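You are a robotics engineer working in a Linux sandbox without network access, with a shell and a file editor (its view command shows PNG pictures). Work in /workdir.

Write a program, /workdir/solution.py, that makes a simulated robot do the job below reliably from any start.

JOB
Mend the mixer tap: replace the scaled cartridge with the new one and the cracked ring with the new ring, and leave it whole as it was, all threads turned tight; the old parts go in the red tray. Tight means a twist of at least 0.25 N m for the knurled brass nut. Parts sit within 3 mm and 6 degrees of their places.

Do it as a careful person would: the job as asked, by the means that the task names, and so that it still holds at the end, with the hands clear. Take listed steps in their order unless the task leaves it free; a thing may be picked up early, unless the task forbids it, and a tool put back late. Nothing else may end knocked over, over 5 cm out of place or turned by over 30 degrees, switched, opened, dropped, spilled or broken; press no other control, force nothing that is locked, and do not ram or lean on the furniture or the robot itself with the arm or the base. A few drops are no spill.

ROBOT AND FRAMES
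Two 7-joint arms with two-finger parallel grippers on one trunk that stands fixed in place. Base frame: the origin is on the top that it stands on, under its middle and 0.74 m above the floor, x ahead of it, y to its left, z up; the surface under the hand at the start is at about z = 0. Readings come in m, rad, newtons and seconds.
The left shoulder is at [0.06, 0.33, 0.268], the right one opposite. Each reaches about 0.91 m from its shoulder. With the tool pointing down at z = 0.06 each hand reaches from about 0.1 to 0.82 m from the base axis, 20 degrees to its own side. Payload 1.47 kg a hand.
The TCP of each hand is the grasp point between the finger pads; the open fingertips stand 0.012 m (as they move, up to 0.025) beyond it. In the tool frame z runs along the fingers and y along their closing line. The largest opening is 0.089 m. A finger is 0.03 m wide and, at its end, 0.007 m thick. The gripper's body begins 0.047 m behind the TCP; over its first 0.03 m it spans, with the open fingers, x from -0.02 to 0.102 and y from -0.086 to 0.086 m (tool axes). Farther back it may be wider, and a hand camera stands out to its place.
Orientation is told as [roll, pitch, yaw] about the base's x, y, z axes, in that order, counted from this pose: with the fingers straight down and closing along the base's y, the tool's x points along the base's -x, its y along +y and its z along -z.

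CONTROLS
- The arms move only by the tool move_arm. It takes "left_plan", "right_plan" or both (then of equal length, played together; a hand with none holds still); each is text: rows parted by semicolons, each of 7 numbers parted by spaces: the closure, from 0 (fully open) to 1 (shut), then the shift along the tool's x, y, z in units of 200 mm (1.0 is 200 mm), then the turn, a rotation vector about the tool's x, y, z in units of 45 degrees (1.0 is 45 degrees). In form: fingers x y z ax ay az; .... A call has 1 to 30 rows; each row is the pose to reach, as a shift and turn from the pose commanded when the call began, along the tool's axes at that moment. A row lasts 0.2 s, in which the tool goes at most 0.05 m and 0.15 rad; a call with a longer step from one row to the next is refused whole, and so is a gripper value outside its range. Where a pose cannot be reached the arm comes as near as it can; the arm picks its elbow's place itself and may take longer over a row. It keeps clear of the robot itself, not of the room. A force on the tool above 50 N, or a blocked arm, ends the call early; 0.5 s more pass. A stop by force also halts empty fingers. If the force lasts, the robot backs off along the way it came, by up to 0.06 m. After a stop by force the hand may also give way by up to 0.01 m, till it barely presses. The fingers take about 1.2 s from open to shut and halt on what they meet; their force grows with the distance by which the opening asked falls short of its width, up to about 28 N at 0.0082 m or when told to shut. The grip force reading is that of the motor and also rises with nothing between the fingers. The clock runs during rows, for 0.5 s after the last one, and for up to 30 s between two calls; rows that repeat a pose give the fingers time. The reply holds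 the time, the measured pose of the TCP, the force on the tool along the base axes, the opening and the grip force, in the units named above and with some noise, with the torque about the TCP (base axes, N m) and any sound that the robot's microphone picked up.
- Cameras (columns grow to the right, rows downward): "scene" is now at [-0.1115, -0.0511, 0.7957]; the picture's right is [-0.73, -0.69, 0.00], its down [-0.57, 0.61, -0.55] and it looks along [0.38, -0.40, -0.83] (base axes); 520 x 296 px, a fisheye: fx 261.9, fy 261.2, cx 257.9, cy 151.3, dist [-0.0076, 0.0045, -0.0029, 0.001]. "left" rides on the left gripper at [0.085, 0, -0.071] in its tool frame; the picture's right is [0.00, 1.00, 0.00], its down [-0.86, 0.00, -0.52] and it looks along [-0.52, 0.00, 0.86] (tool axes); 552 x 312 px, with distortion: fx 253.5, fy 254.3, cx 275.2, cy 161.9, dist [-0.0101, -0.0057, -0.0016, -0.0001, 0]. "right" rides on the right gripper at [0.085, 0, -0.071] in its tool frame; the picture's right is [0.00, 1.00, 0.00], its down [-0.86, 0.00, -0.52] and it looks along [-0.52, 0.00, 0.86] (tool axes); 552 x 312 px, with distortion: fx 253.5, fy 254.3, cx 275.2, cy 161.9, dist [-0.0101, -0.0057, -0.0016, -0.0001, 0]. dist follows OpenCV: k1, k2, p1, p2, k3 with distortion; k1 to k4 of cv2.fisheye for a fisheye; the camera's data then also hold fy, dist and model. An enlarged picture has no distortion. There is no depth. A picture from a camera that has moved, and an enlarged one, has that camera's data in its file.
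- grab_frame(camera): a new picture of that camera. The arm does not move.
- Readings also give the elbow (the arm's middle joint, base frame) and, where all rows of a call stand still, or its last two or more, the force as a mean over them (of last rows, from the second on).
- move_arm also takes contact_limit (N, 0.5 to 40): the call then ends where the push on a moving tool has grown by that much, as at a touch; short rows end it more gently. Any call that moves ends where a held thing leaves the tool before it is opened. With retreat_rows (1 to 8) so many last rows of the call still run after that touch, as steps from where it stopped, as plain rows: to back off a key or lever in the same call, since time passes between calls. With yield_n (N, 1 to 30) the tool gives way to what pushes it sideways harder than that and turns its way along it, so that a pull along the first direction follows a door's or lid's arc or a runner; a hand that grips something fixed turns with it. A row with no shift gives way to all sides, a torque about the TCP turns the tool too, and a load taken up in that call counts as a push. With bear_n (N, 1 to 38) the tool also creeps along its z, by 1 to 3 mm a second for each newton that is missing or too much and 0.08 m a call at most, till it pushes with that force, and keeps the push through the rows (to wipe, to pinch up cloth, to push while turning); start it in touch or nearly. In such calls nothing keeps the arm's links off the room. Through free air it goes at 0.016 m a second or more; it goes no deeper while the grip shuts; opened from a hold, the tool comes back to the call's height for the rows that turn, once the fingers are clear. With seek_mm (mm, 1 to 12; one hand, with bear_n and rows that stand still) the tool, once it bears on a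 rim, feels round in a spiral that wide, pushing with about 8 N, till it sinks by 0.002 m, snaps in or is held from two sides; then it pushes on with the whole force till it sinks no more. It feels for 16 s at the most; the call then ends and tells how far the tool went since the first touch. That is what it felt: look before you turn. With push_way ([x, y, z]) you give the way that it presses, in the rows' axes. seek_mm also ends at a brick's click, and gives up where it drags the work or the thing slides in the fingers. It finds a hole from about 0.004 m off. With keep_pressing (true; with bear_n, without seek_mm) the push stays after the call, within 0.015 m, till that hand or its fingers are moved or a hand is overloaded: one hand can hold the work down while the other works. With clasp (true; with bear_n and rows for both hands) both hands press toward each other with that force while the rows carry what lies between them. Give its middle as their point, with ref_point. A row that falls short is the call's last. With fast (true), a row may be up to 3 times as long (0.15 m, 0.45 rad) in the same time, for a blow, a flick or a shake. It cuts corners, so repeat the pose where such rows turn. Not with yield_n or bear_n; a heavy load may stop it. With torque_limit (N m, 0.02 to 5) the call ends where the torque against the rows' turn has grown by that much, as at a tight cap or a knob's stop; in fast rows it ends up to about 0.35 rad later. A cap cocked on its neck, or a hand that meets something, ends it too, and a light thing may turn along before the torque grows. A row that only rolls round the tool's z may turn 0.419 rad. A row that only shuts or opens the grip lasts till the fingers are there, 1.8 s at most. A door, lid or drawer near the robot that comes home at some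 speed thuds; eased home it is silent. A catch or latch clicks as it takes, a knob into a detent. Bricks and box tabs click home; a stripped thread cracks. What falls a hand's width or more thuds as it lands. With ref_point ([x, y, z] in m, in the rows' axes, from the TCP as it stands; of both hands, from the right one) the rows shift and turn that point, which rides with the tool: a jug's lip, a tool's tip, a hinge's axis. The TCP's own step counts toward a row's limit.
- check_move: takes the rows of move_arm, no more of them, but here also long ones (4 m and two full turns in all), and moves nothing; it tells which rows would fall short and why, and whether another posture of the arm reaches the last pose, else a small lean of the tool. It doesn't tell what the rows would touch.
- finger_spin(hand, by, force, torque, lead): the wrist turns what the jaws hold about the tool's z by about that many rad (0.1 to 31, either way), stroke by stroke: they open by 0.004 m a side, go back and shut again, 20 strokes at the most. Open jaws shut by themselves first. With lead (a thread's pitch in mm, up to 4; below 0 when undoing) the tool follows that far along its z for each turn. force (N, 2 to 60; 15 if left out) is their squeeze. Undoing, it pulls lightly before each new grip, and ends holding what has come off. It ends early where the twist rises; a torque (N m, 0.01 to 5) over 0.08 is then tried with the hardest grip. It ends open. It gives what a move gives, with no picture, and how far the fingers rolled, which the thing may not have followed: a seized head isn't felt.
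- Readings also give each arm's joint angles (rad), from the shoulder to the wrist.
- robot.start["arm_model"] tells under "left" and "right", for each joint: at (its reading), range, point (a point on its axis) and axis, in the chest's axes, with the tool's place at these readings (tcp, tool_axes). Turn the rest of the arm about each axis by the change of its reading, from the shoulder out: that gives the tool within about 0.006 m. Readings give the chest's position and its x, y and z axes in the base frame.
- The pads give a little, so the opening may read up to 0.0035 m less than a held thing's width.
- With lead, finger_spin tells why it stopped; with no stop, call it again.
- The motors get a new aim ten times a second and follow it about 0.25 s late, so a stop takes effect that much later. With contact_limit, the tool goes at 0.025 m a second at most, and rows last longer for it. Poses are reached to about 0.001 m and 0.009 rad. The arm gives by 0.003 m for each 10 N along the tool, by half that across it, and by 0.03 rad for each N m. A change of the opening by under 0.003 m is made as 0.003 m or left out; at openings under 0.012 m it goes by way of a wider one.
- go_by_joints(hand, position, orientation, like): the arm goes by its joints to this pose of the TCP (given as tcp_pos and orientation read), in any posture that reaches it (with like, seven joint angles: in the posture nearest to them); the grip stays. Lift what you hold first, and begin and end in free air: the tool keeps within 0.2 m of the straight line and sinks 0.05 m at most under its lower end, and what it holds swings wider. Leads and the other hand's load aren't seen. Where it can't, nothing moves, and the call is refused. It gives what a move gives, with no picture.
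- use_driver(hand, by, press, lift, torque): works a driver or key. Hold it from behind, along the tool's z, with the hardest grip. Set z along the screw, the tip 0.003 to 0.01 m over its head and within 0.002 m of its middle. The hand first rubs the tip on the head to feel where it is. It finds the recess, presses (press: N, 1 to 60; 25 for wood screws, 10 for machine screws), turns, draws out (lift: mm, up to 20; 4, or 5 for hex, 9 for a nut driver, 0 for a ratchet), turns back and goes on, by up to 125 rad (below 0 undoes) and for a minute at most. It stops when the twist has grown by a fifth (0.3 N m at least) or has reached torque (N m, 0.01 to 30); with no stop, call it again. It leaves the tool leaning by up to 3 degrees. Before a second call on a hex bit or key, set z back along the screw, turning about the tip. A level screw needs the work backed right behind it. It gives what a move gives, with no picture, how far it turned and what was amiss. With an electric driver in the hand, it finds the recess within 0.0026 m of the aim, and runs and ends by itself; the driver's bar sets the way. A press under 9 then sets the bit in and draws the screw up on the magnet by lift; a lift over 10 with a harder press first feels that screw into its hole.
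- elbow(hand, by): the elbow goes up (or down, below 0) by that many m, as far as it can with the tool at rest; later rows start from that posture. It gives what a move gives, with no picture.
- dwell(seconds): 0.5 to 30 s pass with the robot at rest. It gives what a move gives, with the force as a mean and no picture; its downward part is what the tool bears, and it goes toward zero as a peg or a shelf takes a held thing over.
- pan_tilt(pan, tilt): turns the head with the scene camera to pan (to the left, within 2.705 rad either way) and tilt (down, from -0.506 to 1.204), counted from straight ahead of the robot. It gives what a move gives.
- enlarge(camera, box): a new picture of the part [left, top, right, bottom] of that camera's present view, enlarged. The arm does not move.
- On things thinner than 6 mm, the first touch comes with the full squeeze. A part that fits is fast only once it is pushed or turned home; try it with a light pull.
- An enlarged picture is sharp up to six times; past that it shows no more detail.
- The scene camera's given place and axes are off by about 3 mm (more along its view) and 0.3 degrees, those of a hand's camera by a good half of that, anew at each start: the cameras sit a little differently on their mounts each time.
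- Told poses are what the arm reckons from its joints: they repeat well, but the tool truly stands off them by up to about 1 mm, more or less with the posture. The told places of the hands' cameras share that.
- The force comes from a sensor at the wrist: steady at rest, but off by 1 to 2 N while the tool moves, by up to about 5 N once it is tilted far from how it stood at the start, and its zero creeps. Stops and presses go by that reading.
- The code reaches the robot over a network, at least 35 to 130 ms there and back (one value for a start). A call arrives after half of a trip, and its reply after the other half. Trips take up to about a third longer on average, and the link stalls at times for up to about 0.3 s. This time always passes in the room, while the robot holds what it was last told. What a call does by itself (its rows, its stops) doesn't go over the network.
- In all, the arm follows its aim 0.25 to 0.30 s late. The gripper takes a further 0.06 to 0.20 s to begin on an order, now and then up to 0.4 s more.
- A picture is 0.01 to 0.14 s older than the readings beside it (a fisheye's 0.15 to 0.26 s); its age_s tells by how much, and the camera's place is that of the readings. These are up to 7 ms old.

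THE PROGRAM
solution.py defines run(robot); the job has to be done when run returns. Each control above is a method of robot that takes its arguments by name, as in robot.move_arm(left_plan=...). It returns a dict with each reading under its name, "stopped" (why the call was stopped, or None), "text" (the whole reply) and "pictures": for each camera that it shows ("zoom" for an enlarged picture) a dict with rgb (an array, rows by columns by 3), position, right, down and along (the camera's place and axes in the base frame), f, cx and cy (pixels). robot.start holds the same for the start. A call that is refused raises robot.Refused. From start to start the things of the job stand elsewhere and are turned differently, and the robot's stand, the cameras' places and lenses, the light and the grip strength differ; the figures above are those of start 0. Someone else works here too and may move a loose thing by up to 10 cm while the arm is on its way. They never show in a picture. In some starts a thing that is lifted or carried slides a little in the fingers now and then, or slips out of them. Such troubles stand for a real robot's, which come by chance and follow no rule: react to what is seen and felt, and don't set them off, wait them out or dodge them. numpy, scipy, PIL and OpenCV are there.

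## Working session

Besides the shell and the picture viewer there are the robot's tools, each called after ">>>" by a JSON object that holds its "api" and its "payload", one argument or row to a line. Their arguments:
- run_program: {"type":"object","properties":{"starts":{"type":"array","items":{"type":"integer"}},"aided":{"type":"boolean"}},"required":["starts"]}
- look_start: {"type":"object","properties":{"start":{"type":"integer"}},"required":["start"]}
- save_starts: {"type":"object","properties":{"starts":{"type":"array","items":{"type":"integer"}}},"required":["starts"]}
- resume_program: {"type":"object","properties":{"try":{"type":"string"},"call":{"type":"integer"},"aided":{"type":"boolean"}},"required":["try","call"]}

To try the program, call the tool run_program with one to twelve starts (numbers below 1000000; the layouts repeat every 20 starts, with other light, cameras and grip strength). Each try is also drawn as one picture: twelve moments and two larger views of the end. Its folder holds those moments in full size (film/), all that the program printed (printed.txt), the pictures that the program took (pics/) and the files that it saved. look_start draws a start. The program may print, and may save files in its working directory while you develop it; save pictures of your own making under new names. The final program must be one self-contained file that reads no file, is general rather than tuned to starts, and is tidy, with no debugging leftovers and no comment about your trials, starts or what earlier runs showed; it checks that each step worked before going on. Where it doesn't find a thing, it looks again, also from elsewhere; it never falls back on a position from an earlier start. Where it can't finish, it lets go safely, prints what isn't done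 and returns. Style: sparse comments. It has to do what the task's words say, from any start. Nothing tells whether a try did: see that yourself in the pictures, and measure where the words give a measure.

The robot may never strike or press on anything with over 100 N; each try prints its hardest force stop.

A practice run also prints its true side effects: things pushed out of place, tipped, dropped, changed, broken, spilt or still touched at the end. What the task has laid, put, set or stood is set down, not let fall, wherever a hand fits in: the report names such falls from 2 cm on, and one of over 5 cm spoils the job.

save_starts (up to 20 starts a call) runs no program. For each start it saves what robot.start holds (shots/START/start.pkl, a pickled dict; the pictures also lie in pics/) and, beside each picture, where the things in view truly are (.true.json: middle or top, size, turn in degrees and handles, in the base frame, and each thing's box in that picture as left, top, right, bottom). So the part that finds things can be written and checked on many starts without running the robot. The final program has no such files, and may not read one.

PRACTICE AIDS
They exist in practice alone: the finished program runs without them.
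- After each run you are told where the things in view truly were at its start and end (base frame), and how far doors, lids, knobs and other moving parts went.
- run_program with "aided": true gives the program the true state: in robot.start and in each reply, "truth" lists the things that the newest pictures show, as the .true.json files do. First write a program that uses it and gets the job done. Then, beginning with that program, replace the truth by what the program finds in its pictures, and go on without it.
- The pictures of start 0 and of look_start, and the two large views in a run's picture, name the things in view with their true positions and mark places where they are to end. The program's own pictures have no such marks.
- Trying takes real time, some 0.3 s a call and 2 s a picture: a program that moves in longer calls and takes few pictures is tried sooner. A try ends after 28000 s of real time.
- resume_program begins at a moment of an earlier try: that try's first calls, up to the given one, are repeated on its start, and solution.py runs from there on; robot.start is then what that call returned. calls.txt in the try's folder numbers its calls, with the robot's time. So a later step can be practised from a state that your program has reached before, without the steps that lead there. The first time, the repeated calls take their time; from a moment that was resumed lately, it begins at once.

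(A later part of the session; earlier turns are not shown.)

View /workdir/runs/049_start98/film.png

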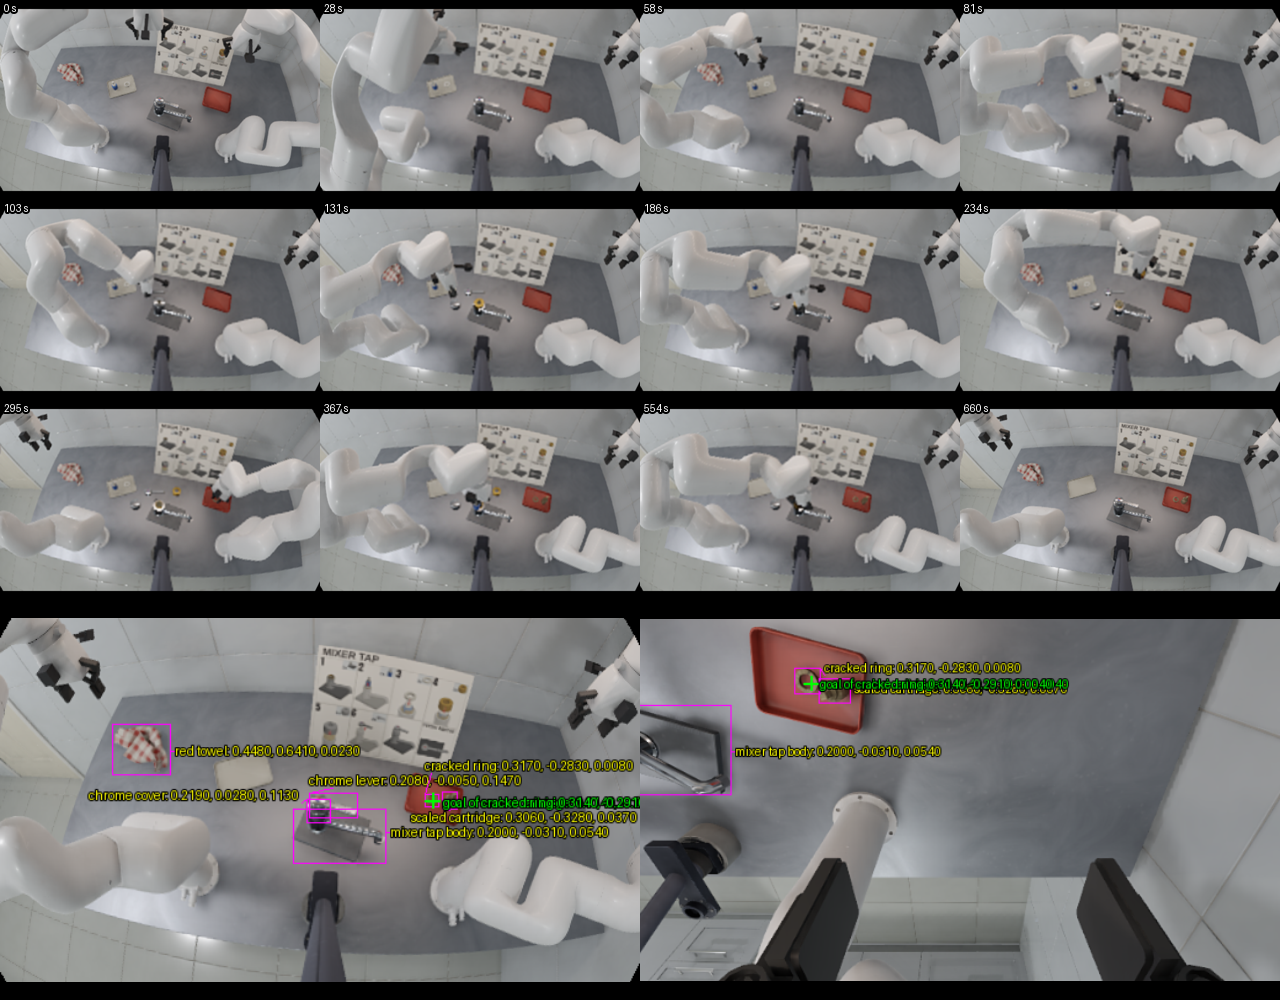

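View /workdir/runs/049_start103/film.png

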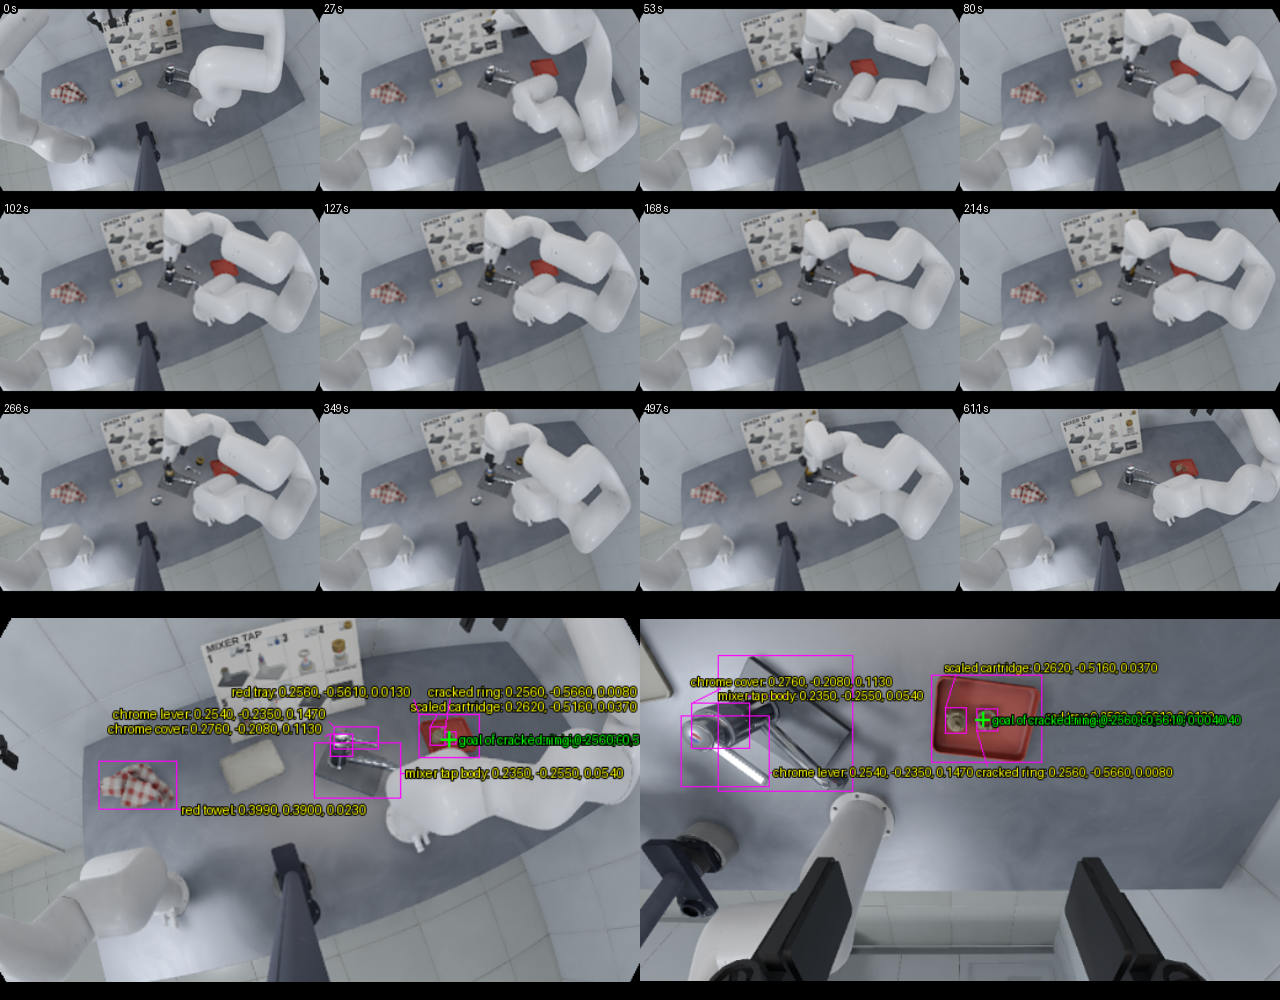

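```bash
cd /workdir && ls runs/049_start98 && head -c 1500 runs/049_start98/calls.txt && grep -n "finger_spin" runs/049_start98/calls.txt | cut -c1-400
```

```text
calls.txt
film
film.png
pics
printed.txt
solution.py
1 1.1 s move_arm
2 2.4 s move_arm
3 7.0 s move_arm
4 9.4 s move_arm
5 9.5 s grab_frame
6 10.5 s enlarge
7 10.6 s enlarge
8 10.7 s enlarge
9 15.4 s move_arm
10 17.9 s move_arm
11 17.9 s grab_frame
12 18.9 s enlarge
13 19.0 s enlarge
14 20.9 s move_arm
15 21.0 s grab_frame
16 21.8 s enlarge
17 23.9 s move_arm
18 24.0 s grab_frame
19 28.4 s move_arm
20 32.2 s move_arm
21 34.0 s elbow
22 36.0 s move_arm
23 36.1 s enlarge
24 38.6 s move_arm
25 39.8 s move_arm
26 39.9 s enlarge
27 42.6 s move_arm
28 43.8 s move_arm
29 43.9 s enlarge
30 46.5 s move_arm
31 47.8 s move_arm
32 47.9 s enlarge
33 50.6 s move_arm
34 51.8 s move_arm
35 51.9 s enlarge
36 56.6 s move_arm
37 58.5 s move_arm
38 59.7 s move_arm
39 59.8 s grab_frame
40 60.2 s enlarge
41 60.4 s enlarge
42 60.5 s enlarge
43 63.2 s move_arm
44 64.4 s move_arm
45 64.5 s enlarge
46 67.3 s move_arm
47 68.5 s move_arm
48 68.6 s grab_frame
49 69.3 s enlarge
50 69.4 s enlarge
51 69.7 s enlarge
52 72.8 s move_arm
53 74.1 s move_arm
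54 74.2 s enlarge
55 75.2 s move_arm
56 76.5 s move_arm
57 76.6 s enlarge
58 81.5 s move_arm
59 82.9 s move_arm
60 84.1 s move_arm
61 84.2 s enlarge
62 85.5 s move_arm
63 86.5 s move_arm
64 89.2 s move_arm
65 89.2 s enlarge
66 90.9 s move_arm
67 91.8 s move_arm
68 92.6 s move_arm
69 93.4 s move_arm
70 94.3 s move_arm
71 95.4 s move_arm
72 97.3 s move_arm
73 99.5 s move_arm
74 99.6 s enlarge
75 102.6 s move_arm
76 103.8 s move_arm
77 105.3 s move_arm
78 105.4 s enlarge
79 106.7 s move_arm
80 108.1 s move_arm
81 290:290 525.9 s finger_spin
291:291 551.0 s finger_spin
```

>>> {"api": "run_program", "payload": {
  "starts": [105,106,107,108,109,110,111,112,7321,48207,260912,913358]
}}

```text
start 105: the program ran to its end; ended at 724 s after 390 calls; force stops 0; side effects: none; picture: runs/050_start105/film.png
truly, at the start (base frame, m): mixer tap body middle [0.26, 0.007, 0.054], turned -74.0 degrees; new cartridge middle [0.387, 0.334, 0.037], turned -67.0 degrees; new ring middle [0.416, 0.27, 0.008], turned -67.0 degrees; chrome cover middle [0.243, 0.067, 0.113], turned -74.0 degrees; chrome lever middle [0.253, 0.033, 0.147], turned -74.0 degrees; scrap tray top [0.363, -0.3, 0.004], turned -99.0 degrees; leaflet middle [0.572, -0.102, 0.133], turned -86.0 degrees; red tray middle [0.363, -0.3, 0.013], turned -99.0 degrees; parts tray middle [0.402, 0.303, 0.006], turned -67.0 degrees
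truly, at the end (base frame, m): mixer tap body middle [0.259, 0.007, 0.054], turned -73.0 degrees; new cartridge middle [0.24, 0.065, 0.111], turned -73.0 degrees; chrome cover middle [0.241, 0.066, 0.113], turned -73.0 degrees; chrome lever middle [0.251, 0.033, 0.147], turned -73.0 degrees; scaled cartridge middle [0.355, -0.339, 0.037], turned -135.0 degrees; cracked ring middle [0.365, -0.295, 0.008], turned -60.0 degrees; scrap tray top [0.363, -0.3, 0.004], turned -99.0 degrees
The tap is mended, and the old parts are in the red tray.

start 106: the program ran to its end; ended at 665 s after 359 calls; force stops 0; side effects: none; picture: runs/050_start106/film.png
truly, at the start (base frame, m): mixer tap body middle [0.255, -0.184, 0.054], turned -94.0 degrees; new cartridge middle [0.244, 0.088, 0.037], turned -97.0 degrees; new ring middle [0.237, 0.018, 0.008], turned -97.0 degrees; chrome cover middle [0.26, -0.122, 0.113], turned -94.0 degrees; chrome lever middle [0.257, -0.157, 0.147], turned -94.0 degrees; scrap tray top [0.271, -0.569, 0.004], turned -95.0 degrees; leaflet middle [0.459, -0.195, 0.133], turned -87.0 degrees; red tray middle [0.271, -0.569, 0.013], turned -95.0 degrees; parts tray middle [0.241, 0.053, 0.006], turned -97.0 degrees
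truly, at the end (base frame, m): mixer tap body middle [0.253, -0.187, 0.054], turned -93.0 degrees; new cartridge middle [0.255, -0.124, 0.111], turned -93.0 degrees; new ring middle [0.257, -0.124, 0.116], turned 171.0 degrees; chrome cover middle [0.256, -0.125, 0.113], turned -92.0 degrees; chrome lever middle [0.254, -0.16, 0.147], turned -93.0 degrees; scaled cartridge middle [0.278, -0.524, 0.037], turned 165.0 degrees; cracked ring middle [0.271, -0.573, 0.008], turned 136.0 degrees; scrap tray top [0.272, -0.569, 0.004], turned -95.0 degrees; red towel middle [0.348, 0.441, 0.023], its own corners [[0.388, 0.47, 0.006], [0.394, 0.558, 0.015], [0.361, 0.427, 0.056], [0.271, 0.323, 0.001]], 20% lying open; red tray middle [0.272, -0.569, 0.013], turned -95.0 degrees
The tap is mended, and the old parts are in the red tray.

start 107: the program ran to its end; ended at 665 s after 353 calls; force stops 0; side effects: none; picture: runs/050_start107/film.png
truly, at the start (base frame, m): mixer tap body middle [0.3, -0.299, 0.054], turned -100.0 degrees; new cartridge middle [0.346, 0.019, 0.037], turned -99.0 degrees; new ring middle [0.337, -0.051, 0.008], turned -99.0 degrees; chrome cover middle [0.31, -0.238, 0.113], turned -100.0 degrees; chrome lever middle [0.305, -0.272, 0.147], turned -100.0 degrees; scrap tray top [0.401, -0.558, 0.004], turned -107.0 degrees; leaflet middle [0.56, -0.167, 0.133], turned -99.0 degrees; parts tray middle [0.342, -0.016, 0.006], turned -99.0 degrees; red tray middle [0.401, -0.558, 0.013], turned -107.0 degrees
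truly, at the end (base frame, m): mixer tap body middle [0.297, -0.299, 0.054], turned -97.0 degrees; new cartridge middle [0.303, -0.237, 0.111], turned -97.0 degrees; new ring middle [0.305, -0.236, 0.116], turned 163.0 degrees; chrome cover middle [0.305, -0.237, 0.113], turned -98.0 degrees; chrome lever middle [0.301, -0.272, 0.147], turned -97.0 degrees; scaled cartridge middle [0.412, -0.518, 0.037], turned -150.0 degrees; cracked ring middle [0.398, -0.561, 0.008], turned 135.0 degrees; scrap tray top [0.401, -0.558, 0.004], turned -107.0 degrees; red tray middle [0.401, -0.558, 0.013], turned -107.0 degrees; red towel middle [0.449, 0.39, 0.023], its own corners [[0.488, 0.42, 0.006], [0.494, 0.507, 0.015], [0.461, 0.377, 0.056], [0.371, 0.273, 0.001]], 20% lying open
The tap is mended, and the old parts are in the red tray.

start 108: the program ran to its end; ended at 639 s after 370 calls; force stops 0; side effects: none; picture: runs/050_start108/film.png
truly, at the start (base frame, m): mixer tap body middle [0.386, 0.046, 0.054], turned -56.0 degrees; new cartridge middle [0.424, 0.314, 0.037], turned -72.0 degrees; new ring middle [0.447, 0.248, 0.008], turned -72.0 degrees; chrome cover middle [0.351, 0.097, 0.113], turned -56.0 degrees; chrome lever middle [0.371, 0.068, 0.147], turned -56.0 degrees; scrap tray top [0.445, -0.238, 0.004], turned -97.0 degrees; parts tray middle [0.436, 0.281, 0.006], turned -72.0 degrees; leaflet middle [0.641, -0.03, 0.133], turned -92.0 degrees; red tray middle [0.445, -0.238, 0.013], turned -97.0 degrees
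truly, at the end (base frame, m): mixer tap body middle [0.384, 0.044, 0.054], turned -55.0 degrees; new cartridge middle [0.348, 0.094, 0.111], turned -56.0 degrees; chrome cover middle [0.349, 0.095, 0.113], turned -56.0 degrees; chrome lever middle [0.369, 0.066, 0.147], turned -56.0 degrees; scaled cartridge middle [0.437, -0.282, 0.037], turned -105.0 degrees; cracked ring middle [0.445, -0.231, 0.008], turned -31.0 degrees; scrap tray top [0.445, -0.238, 0.004], turned -97.0 degrees
The tap is mended, and the old parts are in the red tray.

start 109: the program ran to its end; ended at 1100 s after 595 calls; force stops 1, the hardest at 50 N; side effects: none; picture: runs/050_start109/film.png
truly, at the start (base frame, m): mixer tap body middle [0.266, 0.007, 0.054], turned -142.0 degrees; new cartridge middle [0.344, 0.312, 0.037], turned -101.0 degrees; new ring middle [0.333, 0.243, 0.008], turned -101.0 degrees; chrome cover middle [0.315, 0.046, 0.113], turned -142.0 degrees; chrome lever middle [0.287, 0.024, 0.147], turned -142.0 degrees; scrap tray top [0.381, -0.269, 0.004], turned -90.0 degrees; red tray middle [0.381, -0.269, 0.013], turned -90.0 degrees; leaflet middle [0.567, 0.07, 0.133], turned -86.0 degrees; parts tray middle [0.34, 0.277, 0.006], turned -101.0 degrees
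truly, at the end (base frame, m): mixer tap body middle [0.267, 0.008, 0.054], turned -141.0 degrees; new cartridge middle [0.314, 0.048, 0.111], turned -141.0 degrees; chrome cover middle [0.315, 0.046, 0.113], turned -140.0 degrees; chrome lever middle [0.287, 0.025, 0.147], turned -142.0 degrees; scaled cartridge middle [0.378, -0.308, 0.037], turned 180.0 degrees; cracked ring middle [0.381, -0.263, 0.008], turned -112.0 degrees; scrap tray top [0.381, -0.269, 0.004], turned -90.0 degrees; red towel middle [0.449, 0.64, 0.023], its own corners [[0.488, 0.67, 0.006], [0.494, 0.757, 0.015], [0.461, 0.627, 0.056], [0.371, 0.523, 0.001]], 20% lying open
The tap is mended, and the old parts are in the red tray.

start 110: the program ran to its end; ended at 602 s after 340 calls; force stops 0; side effects: none; picture: runs/050_start110/film.png
truly, at the start (base frame, m): mixer tap body middle [0.32, -0.323, 0.054], turned -138.0 degrees; new cartridge middle [0.371, -0.01, 0.037], turned -100.0 degrees; new ring middle [0.361, -0.079, 0.008], turned -100.0 degrees; chrome cover middle [0.366, -0.281, 0.113], turned -138.0 degrees; chrome lever middle [0.34, -0.305, 0.147], turned -138.0 degrees; parts tray middle [0.367, -0.044, 0.006], turned -100.0 degrees; leaflet middle [0.565, -0.298, 0.133], turned -87.0 degrees; red tray middle [0.336, -0.563, 0.013], turned -120.0 degrees
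truly, at the end (base frame, m): mixer tap body middle [0.32, -0.323, 0.054], turned -138.0 degrees; new cartridge middle [0.365, -0.28, 0.111], turned -138.0 degrees; new ring middle [0.366, -0.282, 0.116], turned 122.0 degrees; chrome cover middle [0.366, -0.281, 0.113], turned -139.0 degrees; chrome lever middle [0.34, -0.305, 0.147], turned -137.0 degrees; scaled cartridge middle [0.358, -0.526, 0.037], turned 180.0 degrees; cracked ring middle [0.334, -0.565, 0.008], turned -90.0 degrees; scrap tray top [0.336, -0.563, 0.004], turned -120.0 degrees; red tray middle [0.336, -0.563, 0.013], turned -120.0 degrees
The tap is mended, and the old parts are in the red tray.

start 111: the program ran to its end; ended at 580 s after 338 calls; force stops 0; side effects: none; picture: runs/050_start111/film.png
truly, at the start (base frame, m): mixer tap body middle [0.242, -0.255, 0.054], turned -128.0 degrees; new cartridge middle [0.277, 0.017, 0.037], turned -71.0 degrees; new ring middle [0.302, -0.048, 0.008], turned -71.0 degrees; chrome cover middle [0.28, -0.206, 0.113], turned -128.0 degrees; chrome lever middle [0.259, -0.233, 0.147], turned -128.0 degrees; red tray middle [0.247, -0.576, 0.013], turned -96.0 degrees; leaflet middle [0.529, -0.17, 0.133], turned -89.0 degrees; parts tray middle [0.29, -0.015, 0.006], turned -71.0 degrees
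truly, at the end (base frame, m): mixer tap body middle [0.241, -0.256, 0.054], turned -127.0 degrees; new cartridge middle [0.277, -0.206, 0.111], turned -128.0 degrees; new ring middle [0.278, -0.207, 0.116], turned 162.0 degrees; chrome cover middle [0.278, -0.207, 0.113], turned -127.0 degrees; chrome lever middle [0.257, -0.235, 0.147], turned -127.0 degrees; scaled cartridge middle [0.254, -0.533, 0.037], turned 150.0 degrees; cracked ring middle [0.249, -0.581, 0.008], turned 120.0 degrees; scrap tray top [0.247, -0.576, 0.004], turned -96.0 degrees; red tray middle [0.247, -0.576, 0.013], turned -96.0 degrees; red towel middle [0.399, 0.39, 0.023], its own corners [[0.438, 0.42, 0.006], [0.444, 0.507, 0.015], [0.411, 0.377, 0.056], [0.321, 0.273, 0.001]], 20% lying open
The tap is mended, and the old parts are in the red tray.

start 112: the program ran to its end; ended at 597 s after 346 calls; force stops 0; side effects: none; picture: runs/050_start112/film.png
truly, at the start (base frame, m): mixer tap body middle [0.265, 0.087, 0.054], turned -73.0 degrees; new cartridge middle [0.351, 0.38, 0.037], turned -97.0 degrees; new ring middle [0.344, 0.311, 0.008], turned -97.0 degrees; chrome cover middle [0.246, 0.146, 0.113], turned -73.0 degrees; chrome lever middle [0.257, 0.113, 0.147], turned -73.0 degrees; scrap tray top [0.371, -0.178, 0.004], turned -70.0 degrees; leaflet middle [0.57, 0.156, 0.133], turned -87.0 degrees; parts tray middle [0.348, 0.345, 0.006], turned -97.0 degrees; red tray middle [0.371, -0.178, 0.013], turned -70.0 degrees
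truly, at the end (base frame, m): mixer tap body middle [0.264, 0.089, 0.054], turned -73.0 degrees; new cartridge middle [0.244, 0.148, 0.111], turned -73.0 degrees; chrome cover middle [0.245, 0.148, 0.113], turned -73.0 degrees; chrome lever middle [0.255, 0.115, 0.147], turned -73.0 degrees; scaled cartridge middle [0.358, -0.137, 0.037], turned -90.0 degrees; cracked ring middle [0.374, -0.181, 0.008], turned -106.0 degrees; scrap tray top [0.371, -0.178, 0.004], turned -70.0 degrees
The tap is mended, and the old parts are in the red tray.

start 7321: the program ran to its end; ended at 600 s after 341 calls; force stops 0; side effects: none; picture: runs/050_start7321/film.png
truly, at the start (base frame, m): mixer tap body middle [0.219, 0.055, 0.054], turned -74.0 degrees; new cartridge middle [0.279, 0.34, 0.037], turned -82.0 degrees; new ring middle [0.291, 0.271, 0.008], turned -82.0 degrees; chrome cover middle [0.202, 0.114, 0.113], turned -74.0 degrees; chrome lever middle [0.212, 0.08, 0.147], turned -74.0 degrees; scrap tray top [0.266, -0.251, 0.004], turned -85.0 degrees; leaflet middle [0.514, 0.026, 0.133], turned -82.0 degrees; parts tray middle [0.286, 0.306, 0.006], turned -82.0 degrees; red tray middle [0.266, -0.251, 0.013], turned -85.0 degrees
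truly, at the end (base frame, m): mixer tap body middle [0.218, 0.058, 0.054], turned -74.0 degrees; new cartridge middle [0.2, 0.117, 0.111], turned -74.0 degrees; chrome cover middle [0.201, 0.117, 0.113], turned -77.0 degrees; chrome lever middle [0.211, 0.084, 0.147], turned -74.0 degrees; scaled cartridge middle [0.258, -0.211, 0.037], turned -91.0 degrees; cracked ring middle [0.266, -0.257, 0.008], turned -87.0 degrees; scrap tray top [0.266, -0.251, 0.004], turned -85.0 degrees; red towel middle [0.398, 0.691, 0.023], its own corners [[0.438, 0.72, 0.006], [0.444, 0.808, 0.015], [0.411, 0.677, 0.056], [0.32, 0.573, 0.001]], 20% lying open
The tap is mended, and the old parts are in the red tray.

start 48207: the program ran to its end; ended at 647 s after 347 calls; force stops 0; side effects: none; picture: runs/050_start48207/film.png
truly, at the start (base frame, m): mixer tap body middle [0.3, -0.299, 0.054], turned -100.0 degrees; new cartridge middle [0.346, 0.019, 0.037], turned -99.0 degrees; new ring middle [0.337, -0.051, 0.008], turned -99.0 degrees; chrome cover middle [0.31, -0.238, 0.113], turned -100.0 degrees; chrome lever middle [0.305, -0.272, 0.147], turned -100.0 degrees; scrap tray top [0.401, -0.558, 0.004], turned -107.0 degrees; leaflet middle [0.56, -0.167, 0.133], turned -99.0 degrees; parts tray middle [0.342, -0.016, 0.006], turned -99.0 degrees; red tray middle [0.401, -0.558, 0.013], turned -107.0 degrees
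truly, at the end (base frame, m): mixer tap body middle [0.299, -0.299, 0.054], turned -99.0 degrees; new cartridge middle [0.307, -0.238, 0.111], turned -99.0 degrees; new ring middle [0.308, -0.238, 0.116], turned 166.0 degrees; chrome cover middle [0.309, -0.238, 0.113], turned -100.0 degrees; chrome lever middle [0.303, -0.272, 0.147], turned -99.0 degrees; scaled cartridge middle [0.412, -0.518, 0.037], turned -150.0 degrees; cracked ring middle [0.399, -0.565, 0.008], turned 136.0 degrees; scrap tray top [0.401, -0.558, 0.004], turned -107.0 degrees; red tray middle [0.401, -0.558, 0.013], turned -107.0 degrees; red towel middle [0.449, 0.39, 0.023], its own corners [[0.488, 0.42, 0.006], [0.494, 0.507, 0.015], [0.461, 0.377, 0.056], [0.371, 0.273, 0.001]], 20% lying open
The tap is mended, and the old parts are in the red tray.

start 260912: the program ran to its end; ended at 1186 s after 758 calls; force stops 0; side effects: none; picture: runs/050_start260912/film.png
truly, at the start (base frame, m): mixer tap body middle [0.265, 0.087, 0.054], turned -73.0 degrees; new cartridge middle [0.351, 0.38, 0.037], turned -97.0 degrees; new ring middle [0.344, 0.311, 0.008], turned -97.0 degrees; chrome cover middle [0.246, 0.146, 0.113], turned -73.0 degrees; chrome lever middle [0.257, 0.113, 0.147], turned -73.0 degrees; scrap tray top [0.371, -0.178, 0.004], turned -70.0 degrees; leaflet middle [0.57, 0.155, 0.133], turned -87.0 degrees; red tray middle [0.371, -0.178, 0.013], turned -70.0 degrees; parts tray middle [0.348, 0.345, 0.006], turned -97.0 degrees
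truly, at the end (base frame, m): mixer tap body middle [0.266, 0.073, 0.054], turned -71.0 degrees; knurled brass nut middle [0.246, 0.132, 0.111], turned 64.0 degrees; chrome cover middle [0.252, 0.116, 0.131], turned -56.0 degrees; chrome lever middle [0.398, 0.125, 0.014], turned -60.0 degrees; scaled cartridge middle [0.358, -0.136, 0.037], turned -90.0 degrees; cracked ring middle [0.37, -0.185, 0.008], turned -104.0 degrees; scrap tray top [0.371, -0.178, 0.004], turned -70.0 degrees
Stopped: the cover is not to be found. Not done: fit on (cover), fit on (lever).

start 913358: the program ran to its end; ended at 699 s after 402 calls; force stops 0; side effects: none; picture: runs/050_start913358/film.png
truly, at the start (base frame, m): mixer tap body middle [0.201, -0.033, 0.054], turned -109.0 degrees; new cartridge middle [0.348, 0.287, 0.037], turned -68.0 degrees; new ring middle [0.375, 0.222, 0.008], turned -68.0 degrees; chrome cover middle [0.221, 0.026, 0.113], turned -109.0 degrees; chrome lever middle [0.209, -0.007, 0.147], turned -109.0 degrees; scrap tray top [0.314, -0.291, 0.004], turned -105.0 degrees; leaflet middle [0.536, -0.145, 0.133], turned -97.0 degrees; red tray middle [0.314, -0.291, 0.013], turned -105.0 degrees; parts tray middle [0.362, 0.255, 0.006], turned -68.0 degrees
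truly, at the end (base frame, m): mixer tap body middle [0.2, -0.032, 0.054], turned -109.0 degrees; new cartridge middle [0.218, 0.027, 0.111], turned -108.0 degrees; chrome cover middle [0.22, 0.027, 0.113], turned -109.0 degrees; chrome lever middle [0.209, -0.006, 0.147], turned -109.0 degrees; scaled cartridge middle [0.305, -0.33, 0.037], turned -164.0 degrees; cracked ring middle [0.317, -0.287, 0.008], turned -123.0 degrees; scrap tray top [0.314, -0.291, 0.004], turned -105.0 degrees; red towel middle [0.449, 0.64, 0.023], its own corners [[0.488, 0.67, 0.006], [0.494, 0.757, 0.015], [0.461, 0.627, 0.056], [0.371, 0.523, 0.001]], 20% lying open
The tap is mended, and the old parts are in the red tray.
```

View /workdir/runs/050_start260912/film.png

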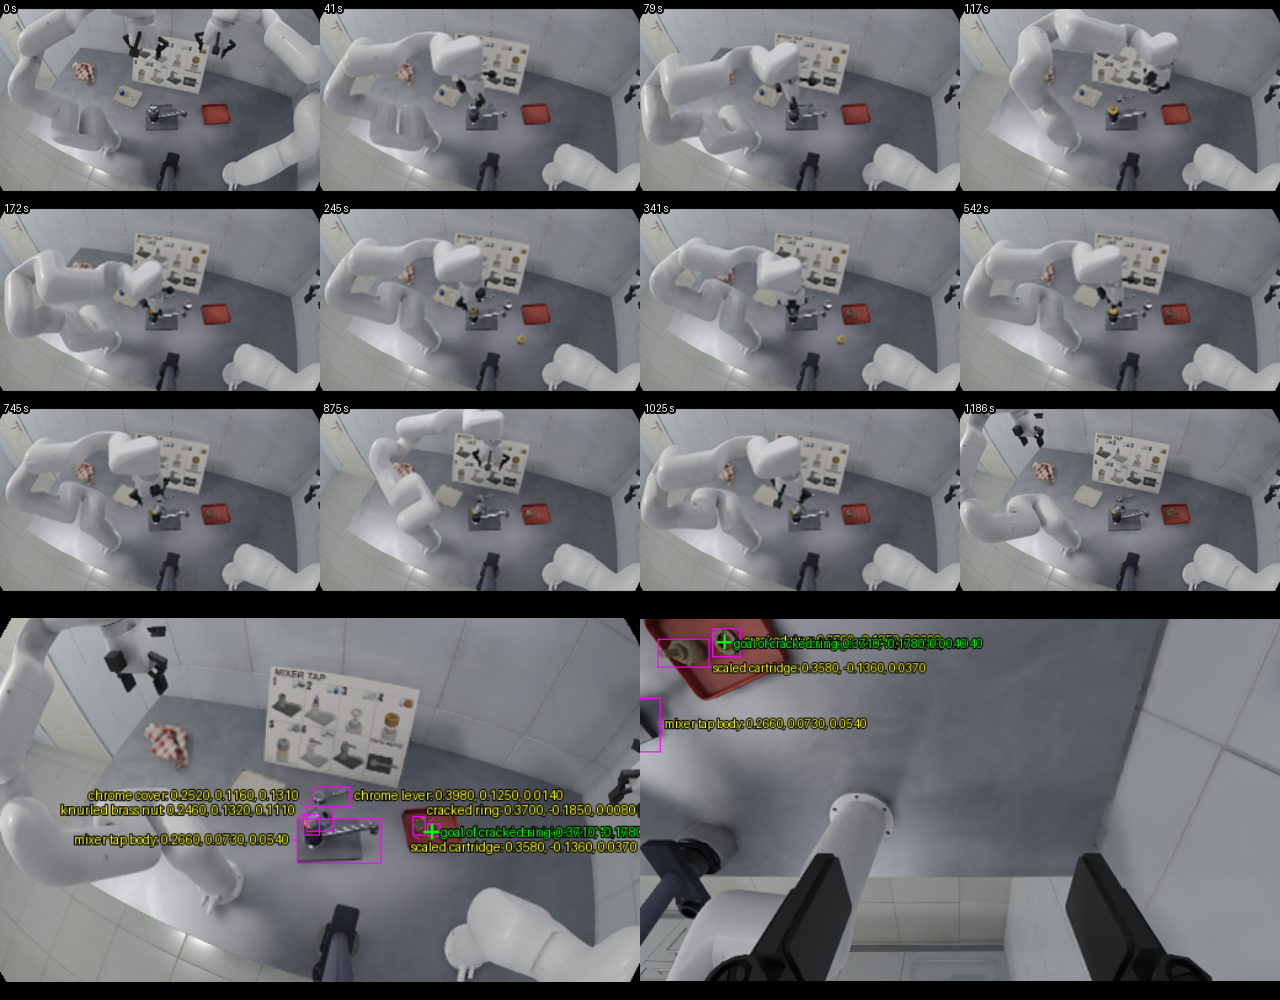

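```bash
cd /workdir && cat dev/mt.py; ls runs/050_start260912/pics | grep png | sed 's/.png//' | tr '\n' ' ' | cut -c1-2500; echo; grep -n "finger_spin" runs/050_start260912/calls.txt; cat dev/spy.py; cat dev/t6.py
```

```text
import sys,glob
from PIL import Image, ImageDraw
r=sys.argv[1]; ns=sys.argv[2].split(','); cols=int(sys.argv[3]) if len(sys.argv)>3 else 3
w,h=(1260//cols,900//cols)
W=Image.new('RGB',(w*cols,h*((len(ns)+cols-1)//cols)));d=ImageDraw.Draw(W)
for k,n in enumerate(ns):
    f=glob.glob('/workdir/runs/%s/pics/%03d_*.png'%(r,int(n)))[0]
    i=Image.open(f).convert('RGB'); s=min(w/i.width,h/i.height); i=i.resize((int(i.width*s),int(i.height*s)),Image.LANCZOS)
    W.paste(i,((k%cols)*w,(k//cols)*h)); d.text(((k%cols)*w+2,(k//cols)*h+2),f.split('/')[-1],fill=(255,255,0))
W.save('/workdir/pics/m.png')
000_left 000_right 000_scene 006_left 007_zoom 011_right 013_left 016_right 021_zoom 026_zoom 030_zoom 033_zoom 038_zoom 043_left 044_zoom 045_zoom 046_zoom 050_zoom 054_left 055_zoom 056_zoom 057_zoom 061_zoom 064_zoom 069_zoom 073_zoom 084_zoom 089_zoom 093_zoom 097_zoom 106_zoom 111_zoom 115_zoom 121_zoom 167_zoom 171_zoom 177_zoom 181_zoom 189_left 191_zoom 195_zoom 197_left 201_zoom 204_zoom 220_left 222_zoom 226_zoom 229_left 232_left 236_zoom 239_zoom 245_zoom 246_zoom 272_zoom 275_zoom 280_zoom 281_zoom 286_zoom 296_zoom 299_zoom 306_zoom 307_zoom 317_zoom 340_zoom 343_zoom 348_zoom 349_zoom 353_zoom 358_zoom 359_zoom 364_zoom 388_zoom 390_zoom 392_left 395_zoom 402_zoom 412_left 413_zoom 414_zoom 415_zoom 416_zoom 417_zoom 418_zoom 420_left 421_zoom 422_zoom 423_zoom 426_left 427_zoom 428_zoom 429_zoom 430_zoom 431_zoom 432_zoom 436_left 437_zoom 438_zoom 439_zoom 440_zoom 441_zoom 442_zoom 444_left 445_zoom 446_zoom 447_zoom 449_left 450_zoom 452_zoom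 453_zoom 454_zoom 455_zoom 456_zoom 460_left 461_zoom 462_zoom 463_zoom 464_zoom 465_zoom 466_zoom 468_left 469_zoom 470_zoom 471_zoom 473_left 474_zoom 475_zoom 476_zoom 477_zoom 479_zoom 480_zoom 485_left 486_zoom 487_zoom 488_zoom 489_zoom 490_zoom 491_zoom 493_left 494_zoom 495_zoom 496_zoom 498_left 499_zoom 500_zoom 501_zoom 502_zoom 503_zoom 504_zoom 508_zoom 511_left 512_zoom 513_zoom 514_zoom 515_zoom 516_zoom 517_zoom 519_left 520_zoom 521_zoom 522_zoom 524_left 525_zoom 526_zoom 527_zoom 528_zoom 529_zoom 530_zoom 534_left 535_zoom 536_zoom 537_zoom 538_zoom 539_zoom 540_zoom 542_left 543_zoom 545_zoom 546_zoom 548_left 549_zoom 550_zoom 551_zoom 552_zoom 553_zoom 554_zoom 557_left 558_zoom 559_zoom 560_zoom 561_zoom 562_zoom 563_zoom 565_left 566_zoom 567_zoom 568_zoom 570_left 571_zoom 572_zoom 573_zoom 574_zoom 575_zoom 576_zoom 582_left 583_zoom 584_zoom 585_zoom 586_zoom 587_zoom 588_zoom 590_left 591_zoom 592_zoom 593_zoom 595_left 596_zoom 597_zoom 598_zoom 599_zoom 600_zoom 601_zoom 604_left 605_zoom 606_zoom 607_zoom 608_zoom 609_zoom 610_zoom 612_left 613_zoom 614_zoom 615_zoom 617_left 618_zoom 620_zoom 621_zoom 622_zoom 623_zoom 624_zoom 627_zoom 632_left 633_zoom 634_zoom 635_zoom 636_zoom 637_zoom 638_zoom 640_left 641_zoom 642_zoom 643_zoom 646_zoom 650_left 651_zoom 652_zoom 653_zoom 654_zoom 656_zoom 657_zoom 661_left 662_zoom 663_zoom 664_zoom 665_zoom 666_zoom 667_zoom 669_left 670_zoom 671_zoom 672_zoom 675_zoom 679_left 680_zoom 681_zoom 682_zoom 683_zoom 684_zoom 685

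272:272 486.3 s finger_spin
273:273 514.6 s finger_spin


import pickle, time, traceback, sys
class Spy:
    def __init__(s, robot):
        s._r=robot;s.start=robot.start;s.Refused=robot.Refused;s.T={};s.data=[];s.n=0;s.last=robot.start;s.job=None
        s.f=open('log.txt','w');s.note(robot.start,'start',{})
    def log(s,*a): print(*a,file=s.f,flush=True)
    def where(s):
        f=sys._getframe();o=[]
        while f:
            if isinstance(f.f_locals.get('self'),Job) and f.f_code.co_name not in('work','persist'):
                p=f.f_locals.get('part');o.append(f.f_code.co_name+(':'+p.name.replace(' ','_') if isinstance(p,Part) and not any(':' in x for x in o) else ''))
            f=f.f_back
        return '/'.join(o[::-1])
    def note(s,r,call,kw):
        w=s.where()
        if 't' in r and call!='start':
            s.last=r
            h=kw.get('hand') or ('left' if 'left_plan' in kw else 'right')
            ex=[l[:150] for l in r['text'].split('\n') if not l.startswith(('left_','right_','t:','chest','head')) and 'joints allow' not in l]
            o={k:v for k,v in kw.items() if not k.endswith('plan') and k!='hand'}
            s.log(s.n,r['t'],w,h[0],call if call!='move_arm' else '',o or '',r[h+'_tcp_pos'],r[h+'_orientation'],'F',r[h+'_contact_force'],'M',r[h+'_moment'],'g',r[h+'_finger_gap'],round(r[h+'_finger_force']),*ex)
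        for t in r.get('truth',[]):
            n=t['name']
            if n in s.T and 'centre' in t and n!='red towel':
                if np.linalg.norm(np.array(t['centre'])-s.T[n]['centre'])>.0015 or abs(t['yaw']-s.T[n]['yaw'])>1 or t['tilt']!=s.T[n]['tilt']: s.log('      TRUTH',n,t['centre'],t['yaw'],t['tilt'],t['foot_top_z'])
                else: continue
            s.T[n]=t
        for k,p in r.get('pictures',{}).items():
            q=dict(p);q['rgb']=cv2.imencode('.png',p['rgb'])[1]
            if call!='start': s.log(s.n,'pic',len(s.data),w,k)
            s.data.append(dict(tag=w,cam=k,pic=q,n=s.n,truth={**s.T,**{t['name']:t for t in r.get('truth',[])}},fix=s.job.arm.fix if s.job and s.job.arm else np.zeros(6),hand=kw.get('camera'),read={a:b for a,b in s.last.items() if a not in('pictures','truth','text','arm_model')}))
    def __getattr__(s,name):
        def f(**kw):
            r=getattr(s._r,name)(**kw);s.n+=1;s.note(r,name,kw);return r
        return f
def fmt(p): return 'None' if not isinstance(p,Pose) else '(%.1f %.1f %.1f y%.1f s%.2f%s)'%(*(p.place*1e3),np.degrees(wrap(p.yaw)),p.score,' t%d'%np.degrees(p.tilt) if p.tilt else '')
def run(robot):
    if 'left' not in robot.start.get('pictures',{}) or 'right' not in robot.start['pictures']: robot.start['pictures']={h:robot.grab_frame(camera=h)['pictures'][h] for h in('left','right')}
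    S=Spy(robot);t0=time.time();job=S.job=Job(S);g=globals()
    def logged(name):
        f=g[name]
        def h(view,*a,**k):
            r=f(view,*a,**k)
            guess=[x for x in a if isinstance(x,Pose)][0]
            if name=='judge':
                for d in S.data[-2:]:
                    if d['pic']['position'] is view.picture['position']: d['judge']=(a[0],r.place,r.yaw,r.tilt,r.score,a[3])
            if getattr(a[0],'__name__','')!='outline': S.log('      ',name,getattr(a[0],'__name__',''),fmt(guess),'->',fmt(r))
            for d in S.data[-3:]:
                if d['pic']['position'] is view.picture['position'] and r and name!='judge' and hasattr(a[0],'__name__') and a[0].__name__!='outline': d.setdefault('fits',[]).append((getattr(a[0],'__name__','lever_outline'),r.place,r.yaw,r.score))
            return r
        g[name]=h
    logged('fit');logged('find_dots');logged('judge')
    def ini(self,*a):
        Exception.__init__(self,*a);S.log('      RAISE',type(self).__name__,*a,S.where());getattr(Trouble,'quiet',0) or print(S.n,type(self).__name__,*a)
    Trouble.__init__=ini
    if 'tweak' in g: tweak(job,S)
    try: job.work();print('finished')
    except Trouble: job.give_up();print('gave up')
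    except Exception: print(traceback.format_exc()[-360:]);S.log(traceback.format_exc())
    finally:
        pickle.dump(S.data,open('data.pkl','wb'));print('real',int(time.time()-t0),'sim',S.last['t'],'calls',S.n)
        for a in job.arms: S.log('fix',a.hand,np.round(a.fix*1e3,1))
def tweak(job,S): watch(job,S)
```

```bash
cd /workdir && python3 dev/mt.py 050_start260912 340,343,348,349,353,358,359,364,388,390,395,402 4 && sed -n '322,400p' runs/050_start260912/calls.txt | awk '{printf "%s:%s:%s ", $1,$2,substr($4,1,4)}'
```

```text
322:585.5:move 323:587.4:move 324:588.5:move 325:590.1:move 326:591.1:move 327:594.1:move 328:594.9:move 329:595.9:move 330:597.6:move 331:599.1:move 332:600.1:move 333:603.1:move 334:604.4:move 335:605.9:move 336:606.9:move 337:607.9:move 338:609.5:move 339:610.9:move 340:611.7:move 341:615.2:move 342:616.0:move 343:617.2:move 344:617.3:enla 345:618.5:move 346:618.6:enla 347:620.2:move 348:620.3:grab 349:627.0:move 350:628.4:move 351:628.5:enla 352:629.4:move 353:631.8:move 354:633.1:elbo 355:634.3:move 356:637.1:move 357:637.1:enla 358:639.3:move 359:641.5:move 360:643.0:move 361:644.5:move 362:648.7:move 363:649.5:move 364:650.3:move 365:651.7:move 366:652.9:move 367:653.0:grab 368:653.4:enla 369:653.5:enla 370:653.6:enla 371:654.3:enla 372:654.4:enla 373:654.5:enla 374:655.7:move 375:655.8:grab 376:670.0:enla 377:670.3:enla 378:670.6:enla 379:672.0:move 380:672.0:grab 381:674.8:enla 382:675.1:enla 383:675.3:enla 384:679.2:enla 385:679.5:enla 386:679.8:enla 387:683.0:move 388:684.5:elbo 389:685.6:move 390:685.7:grab 391:686.1:enla 392:686.2:enla 393:686.3:enla 394:686.9:enla 395:687.0:enla 396:687.1:enla 397:688.4:move 398:688.4:grab 399:702.2:enla 400:702.4:enla 
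```

View /workdir/pics/m.png

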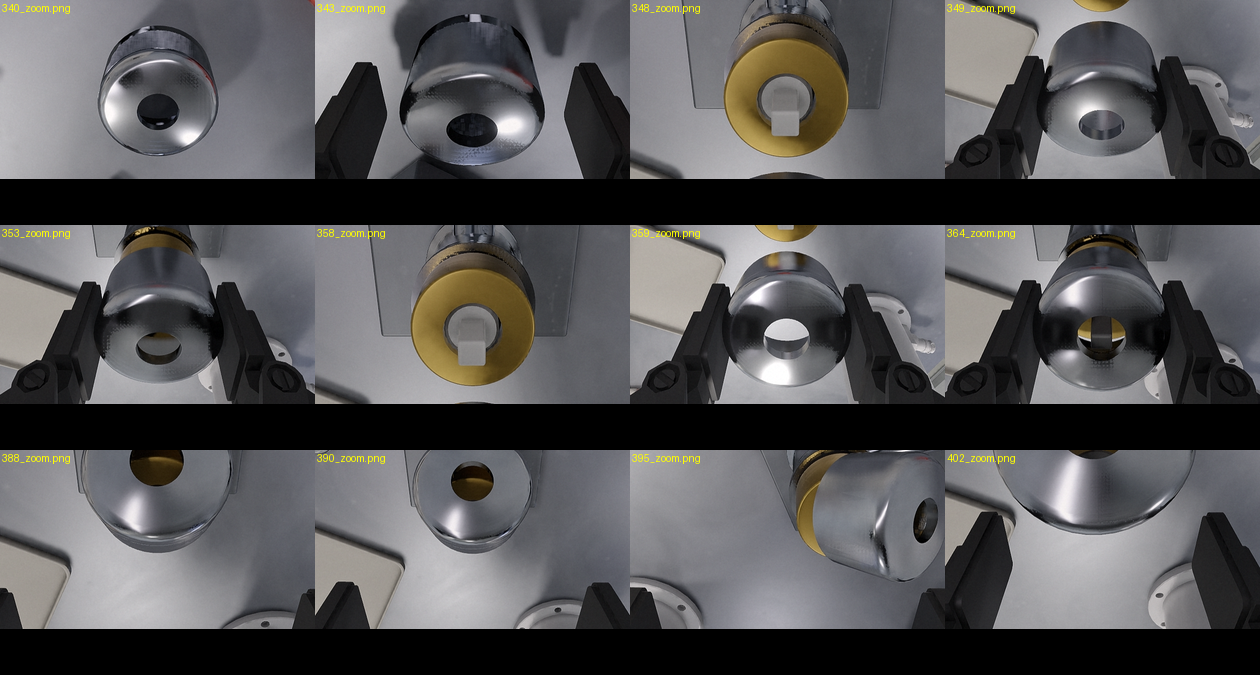

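```bash
cd /workdir && dev/mk dev/dropper.py dev/t6.py && cat dev/raw.py && cat runs/050_start260912/pics/349_zoom.json
```

```text
import sys,json,glob; sys.path.insert(0,'/workdir'); sys.dont_write_bytecode=True
exec(''.join(open('/workdir/dev/p%d.py'%k).read() for k in (1,2,3,4)))
from PIL import Image
def pic(r,n):
    f=glob.glob('/workdir/runs/%s/pics/%03d_*.png'%(r,int(n)))[0]
    d=json.load(open(f[:-3]+'json')); d['rgb']=np.array(Image.open(f).convert('RGB')); return d
{"position": [0.2602, 0.0954, 0.2696], "right": [-0.9499, -0.3124, -0.0007], "down": [-0.2677, 0.8129, 0.5174], "along": [-0.1611, 0.4916, -0.8557], "f": 450.7, "cx": 274.5, "cy": 45.9, "age_s": 0.019}
```

>>> {"api": "run_program", "payload": {
  "starts": [260912,109],
  "aided": true
}}

```text
start 260912: the program ran to its end; ended at 616 s after 347 calls; force stops 0; side effects: none; picture: runs/051_start260912/film.png
truly, at the start (base frame, m): mixer tap body middle [0.265, 0.087, 0.054], turned -73.0 degrees; new cartridge middle [0.351, 0.38, 0.037], turned -97.0 degrees; new ring middle [0.344, 0.311, 0.008], turned -97.0 degrees; chrome cover middle [0.246, 0.146, 0.113], turned -73.0 degrees; chrome lever middle [0.257, 0.113, 0.147], turned -73.0 degrees; scrap tray top [0.371, -0.178, 0.004], turned -70.0 degrees; leaflet middle [0.57, 0.155, 0.133], turned -87.0 degrees; red tray middle [0.371, -0.178, 0.013], turned -70.0 degrees; parts tray middle [0.348, 0.345, 0.006], turned -97.0 degrees
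truly, at the end (base frame, m): mixer tap body middle [0.262, 0.09, 0.054], turned -72.0 degrees; new cartridge middle [0.242, 0.148, 0.111], turned -72.0 degrees; chrome cover middle [0.243, 0.149, 0.113], turned -71.0 degrees; chrome lever middle [0.254, 0.116, 0.147], turned -72.0 degrees; scaled cartridge middle [0.358, -0.136, 0.037], turned -90.0 degrees; cracked ring middle [0.37, -0.185, 0.008], turned -105.0 degrees; scrap tray top [0.371, -0.178, 0.004], turned -70.0 degrees
finished
real 705 sim 616.4 calls 347

start 109: the program ran to its end; ended at 743 s after 418 calls; force stops 0; side effects: none; picture: runs/051_start109/film.png
truly, at the start (base frame, m): mixer tap body middle [0.266, 0.007, 0.054], turned -142.0 degrees; new cartridge middle [0.344, 0.312, 0.037], turned -101.0 degrees; new ring middle [0.333, 0.243, 0.008], turned -101.0 degrees; chrome cover middle [0.315, 0.046, 0.113], turned -142.0 degrees; chrome lever middle [0.287, 0.024, 0.147], turned -142.0 degrees; scrap tray top [0.381, -0.269, 0.004], turned -90.0 degrees; red tray middle [0.381, -0.269, 0.013], turned -90.0 degrees; leaflet middle [0.567, 0.07, 0.133], turned -86.0 degrees; parts tray middle [0.34, 0.277, 0.006], turned -101.0 degrees
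truly, at the end (base frame, m): mixer tap body middle [0.266, 0.008, 0.054], turned -141.0 degrees; new cartridge middle [0.313, 0.048, 0.111], turned -142.0 degrees; chrome cover middle [0.314, 0.047, 0.113], turned -139.0 degrees; chrome lever middle [0.287, 0.025, 0.147], turned -141.0 degrees; scaled cartridge middle [0.38, -0.309, 0.037], turned -179.0 degrees; cracked ring middle [0.381, -0.263, 0.008], turned -119.0 degrees; scrap tray top [0.381, -0.269, 0.004], turned -90.0 degrees; red towel middle [0.449, 0.64, 0.023], its own corners [[0.488, 0.67, 0.006], [0.494, 0.757, 0.015], [0.461, 0.627, 0.056], [0.371, 0.523, 0.001]], 20% lying open
finished
real 878 sim 743.2 calls 418
```

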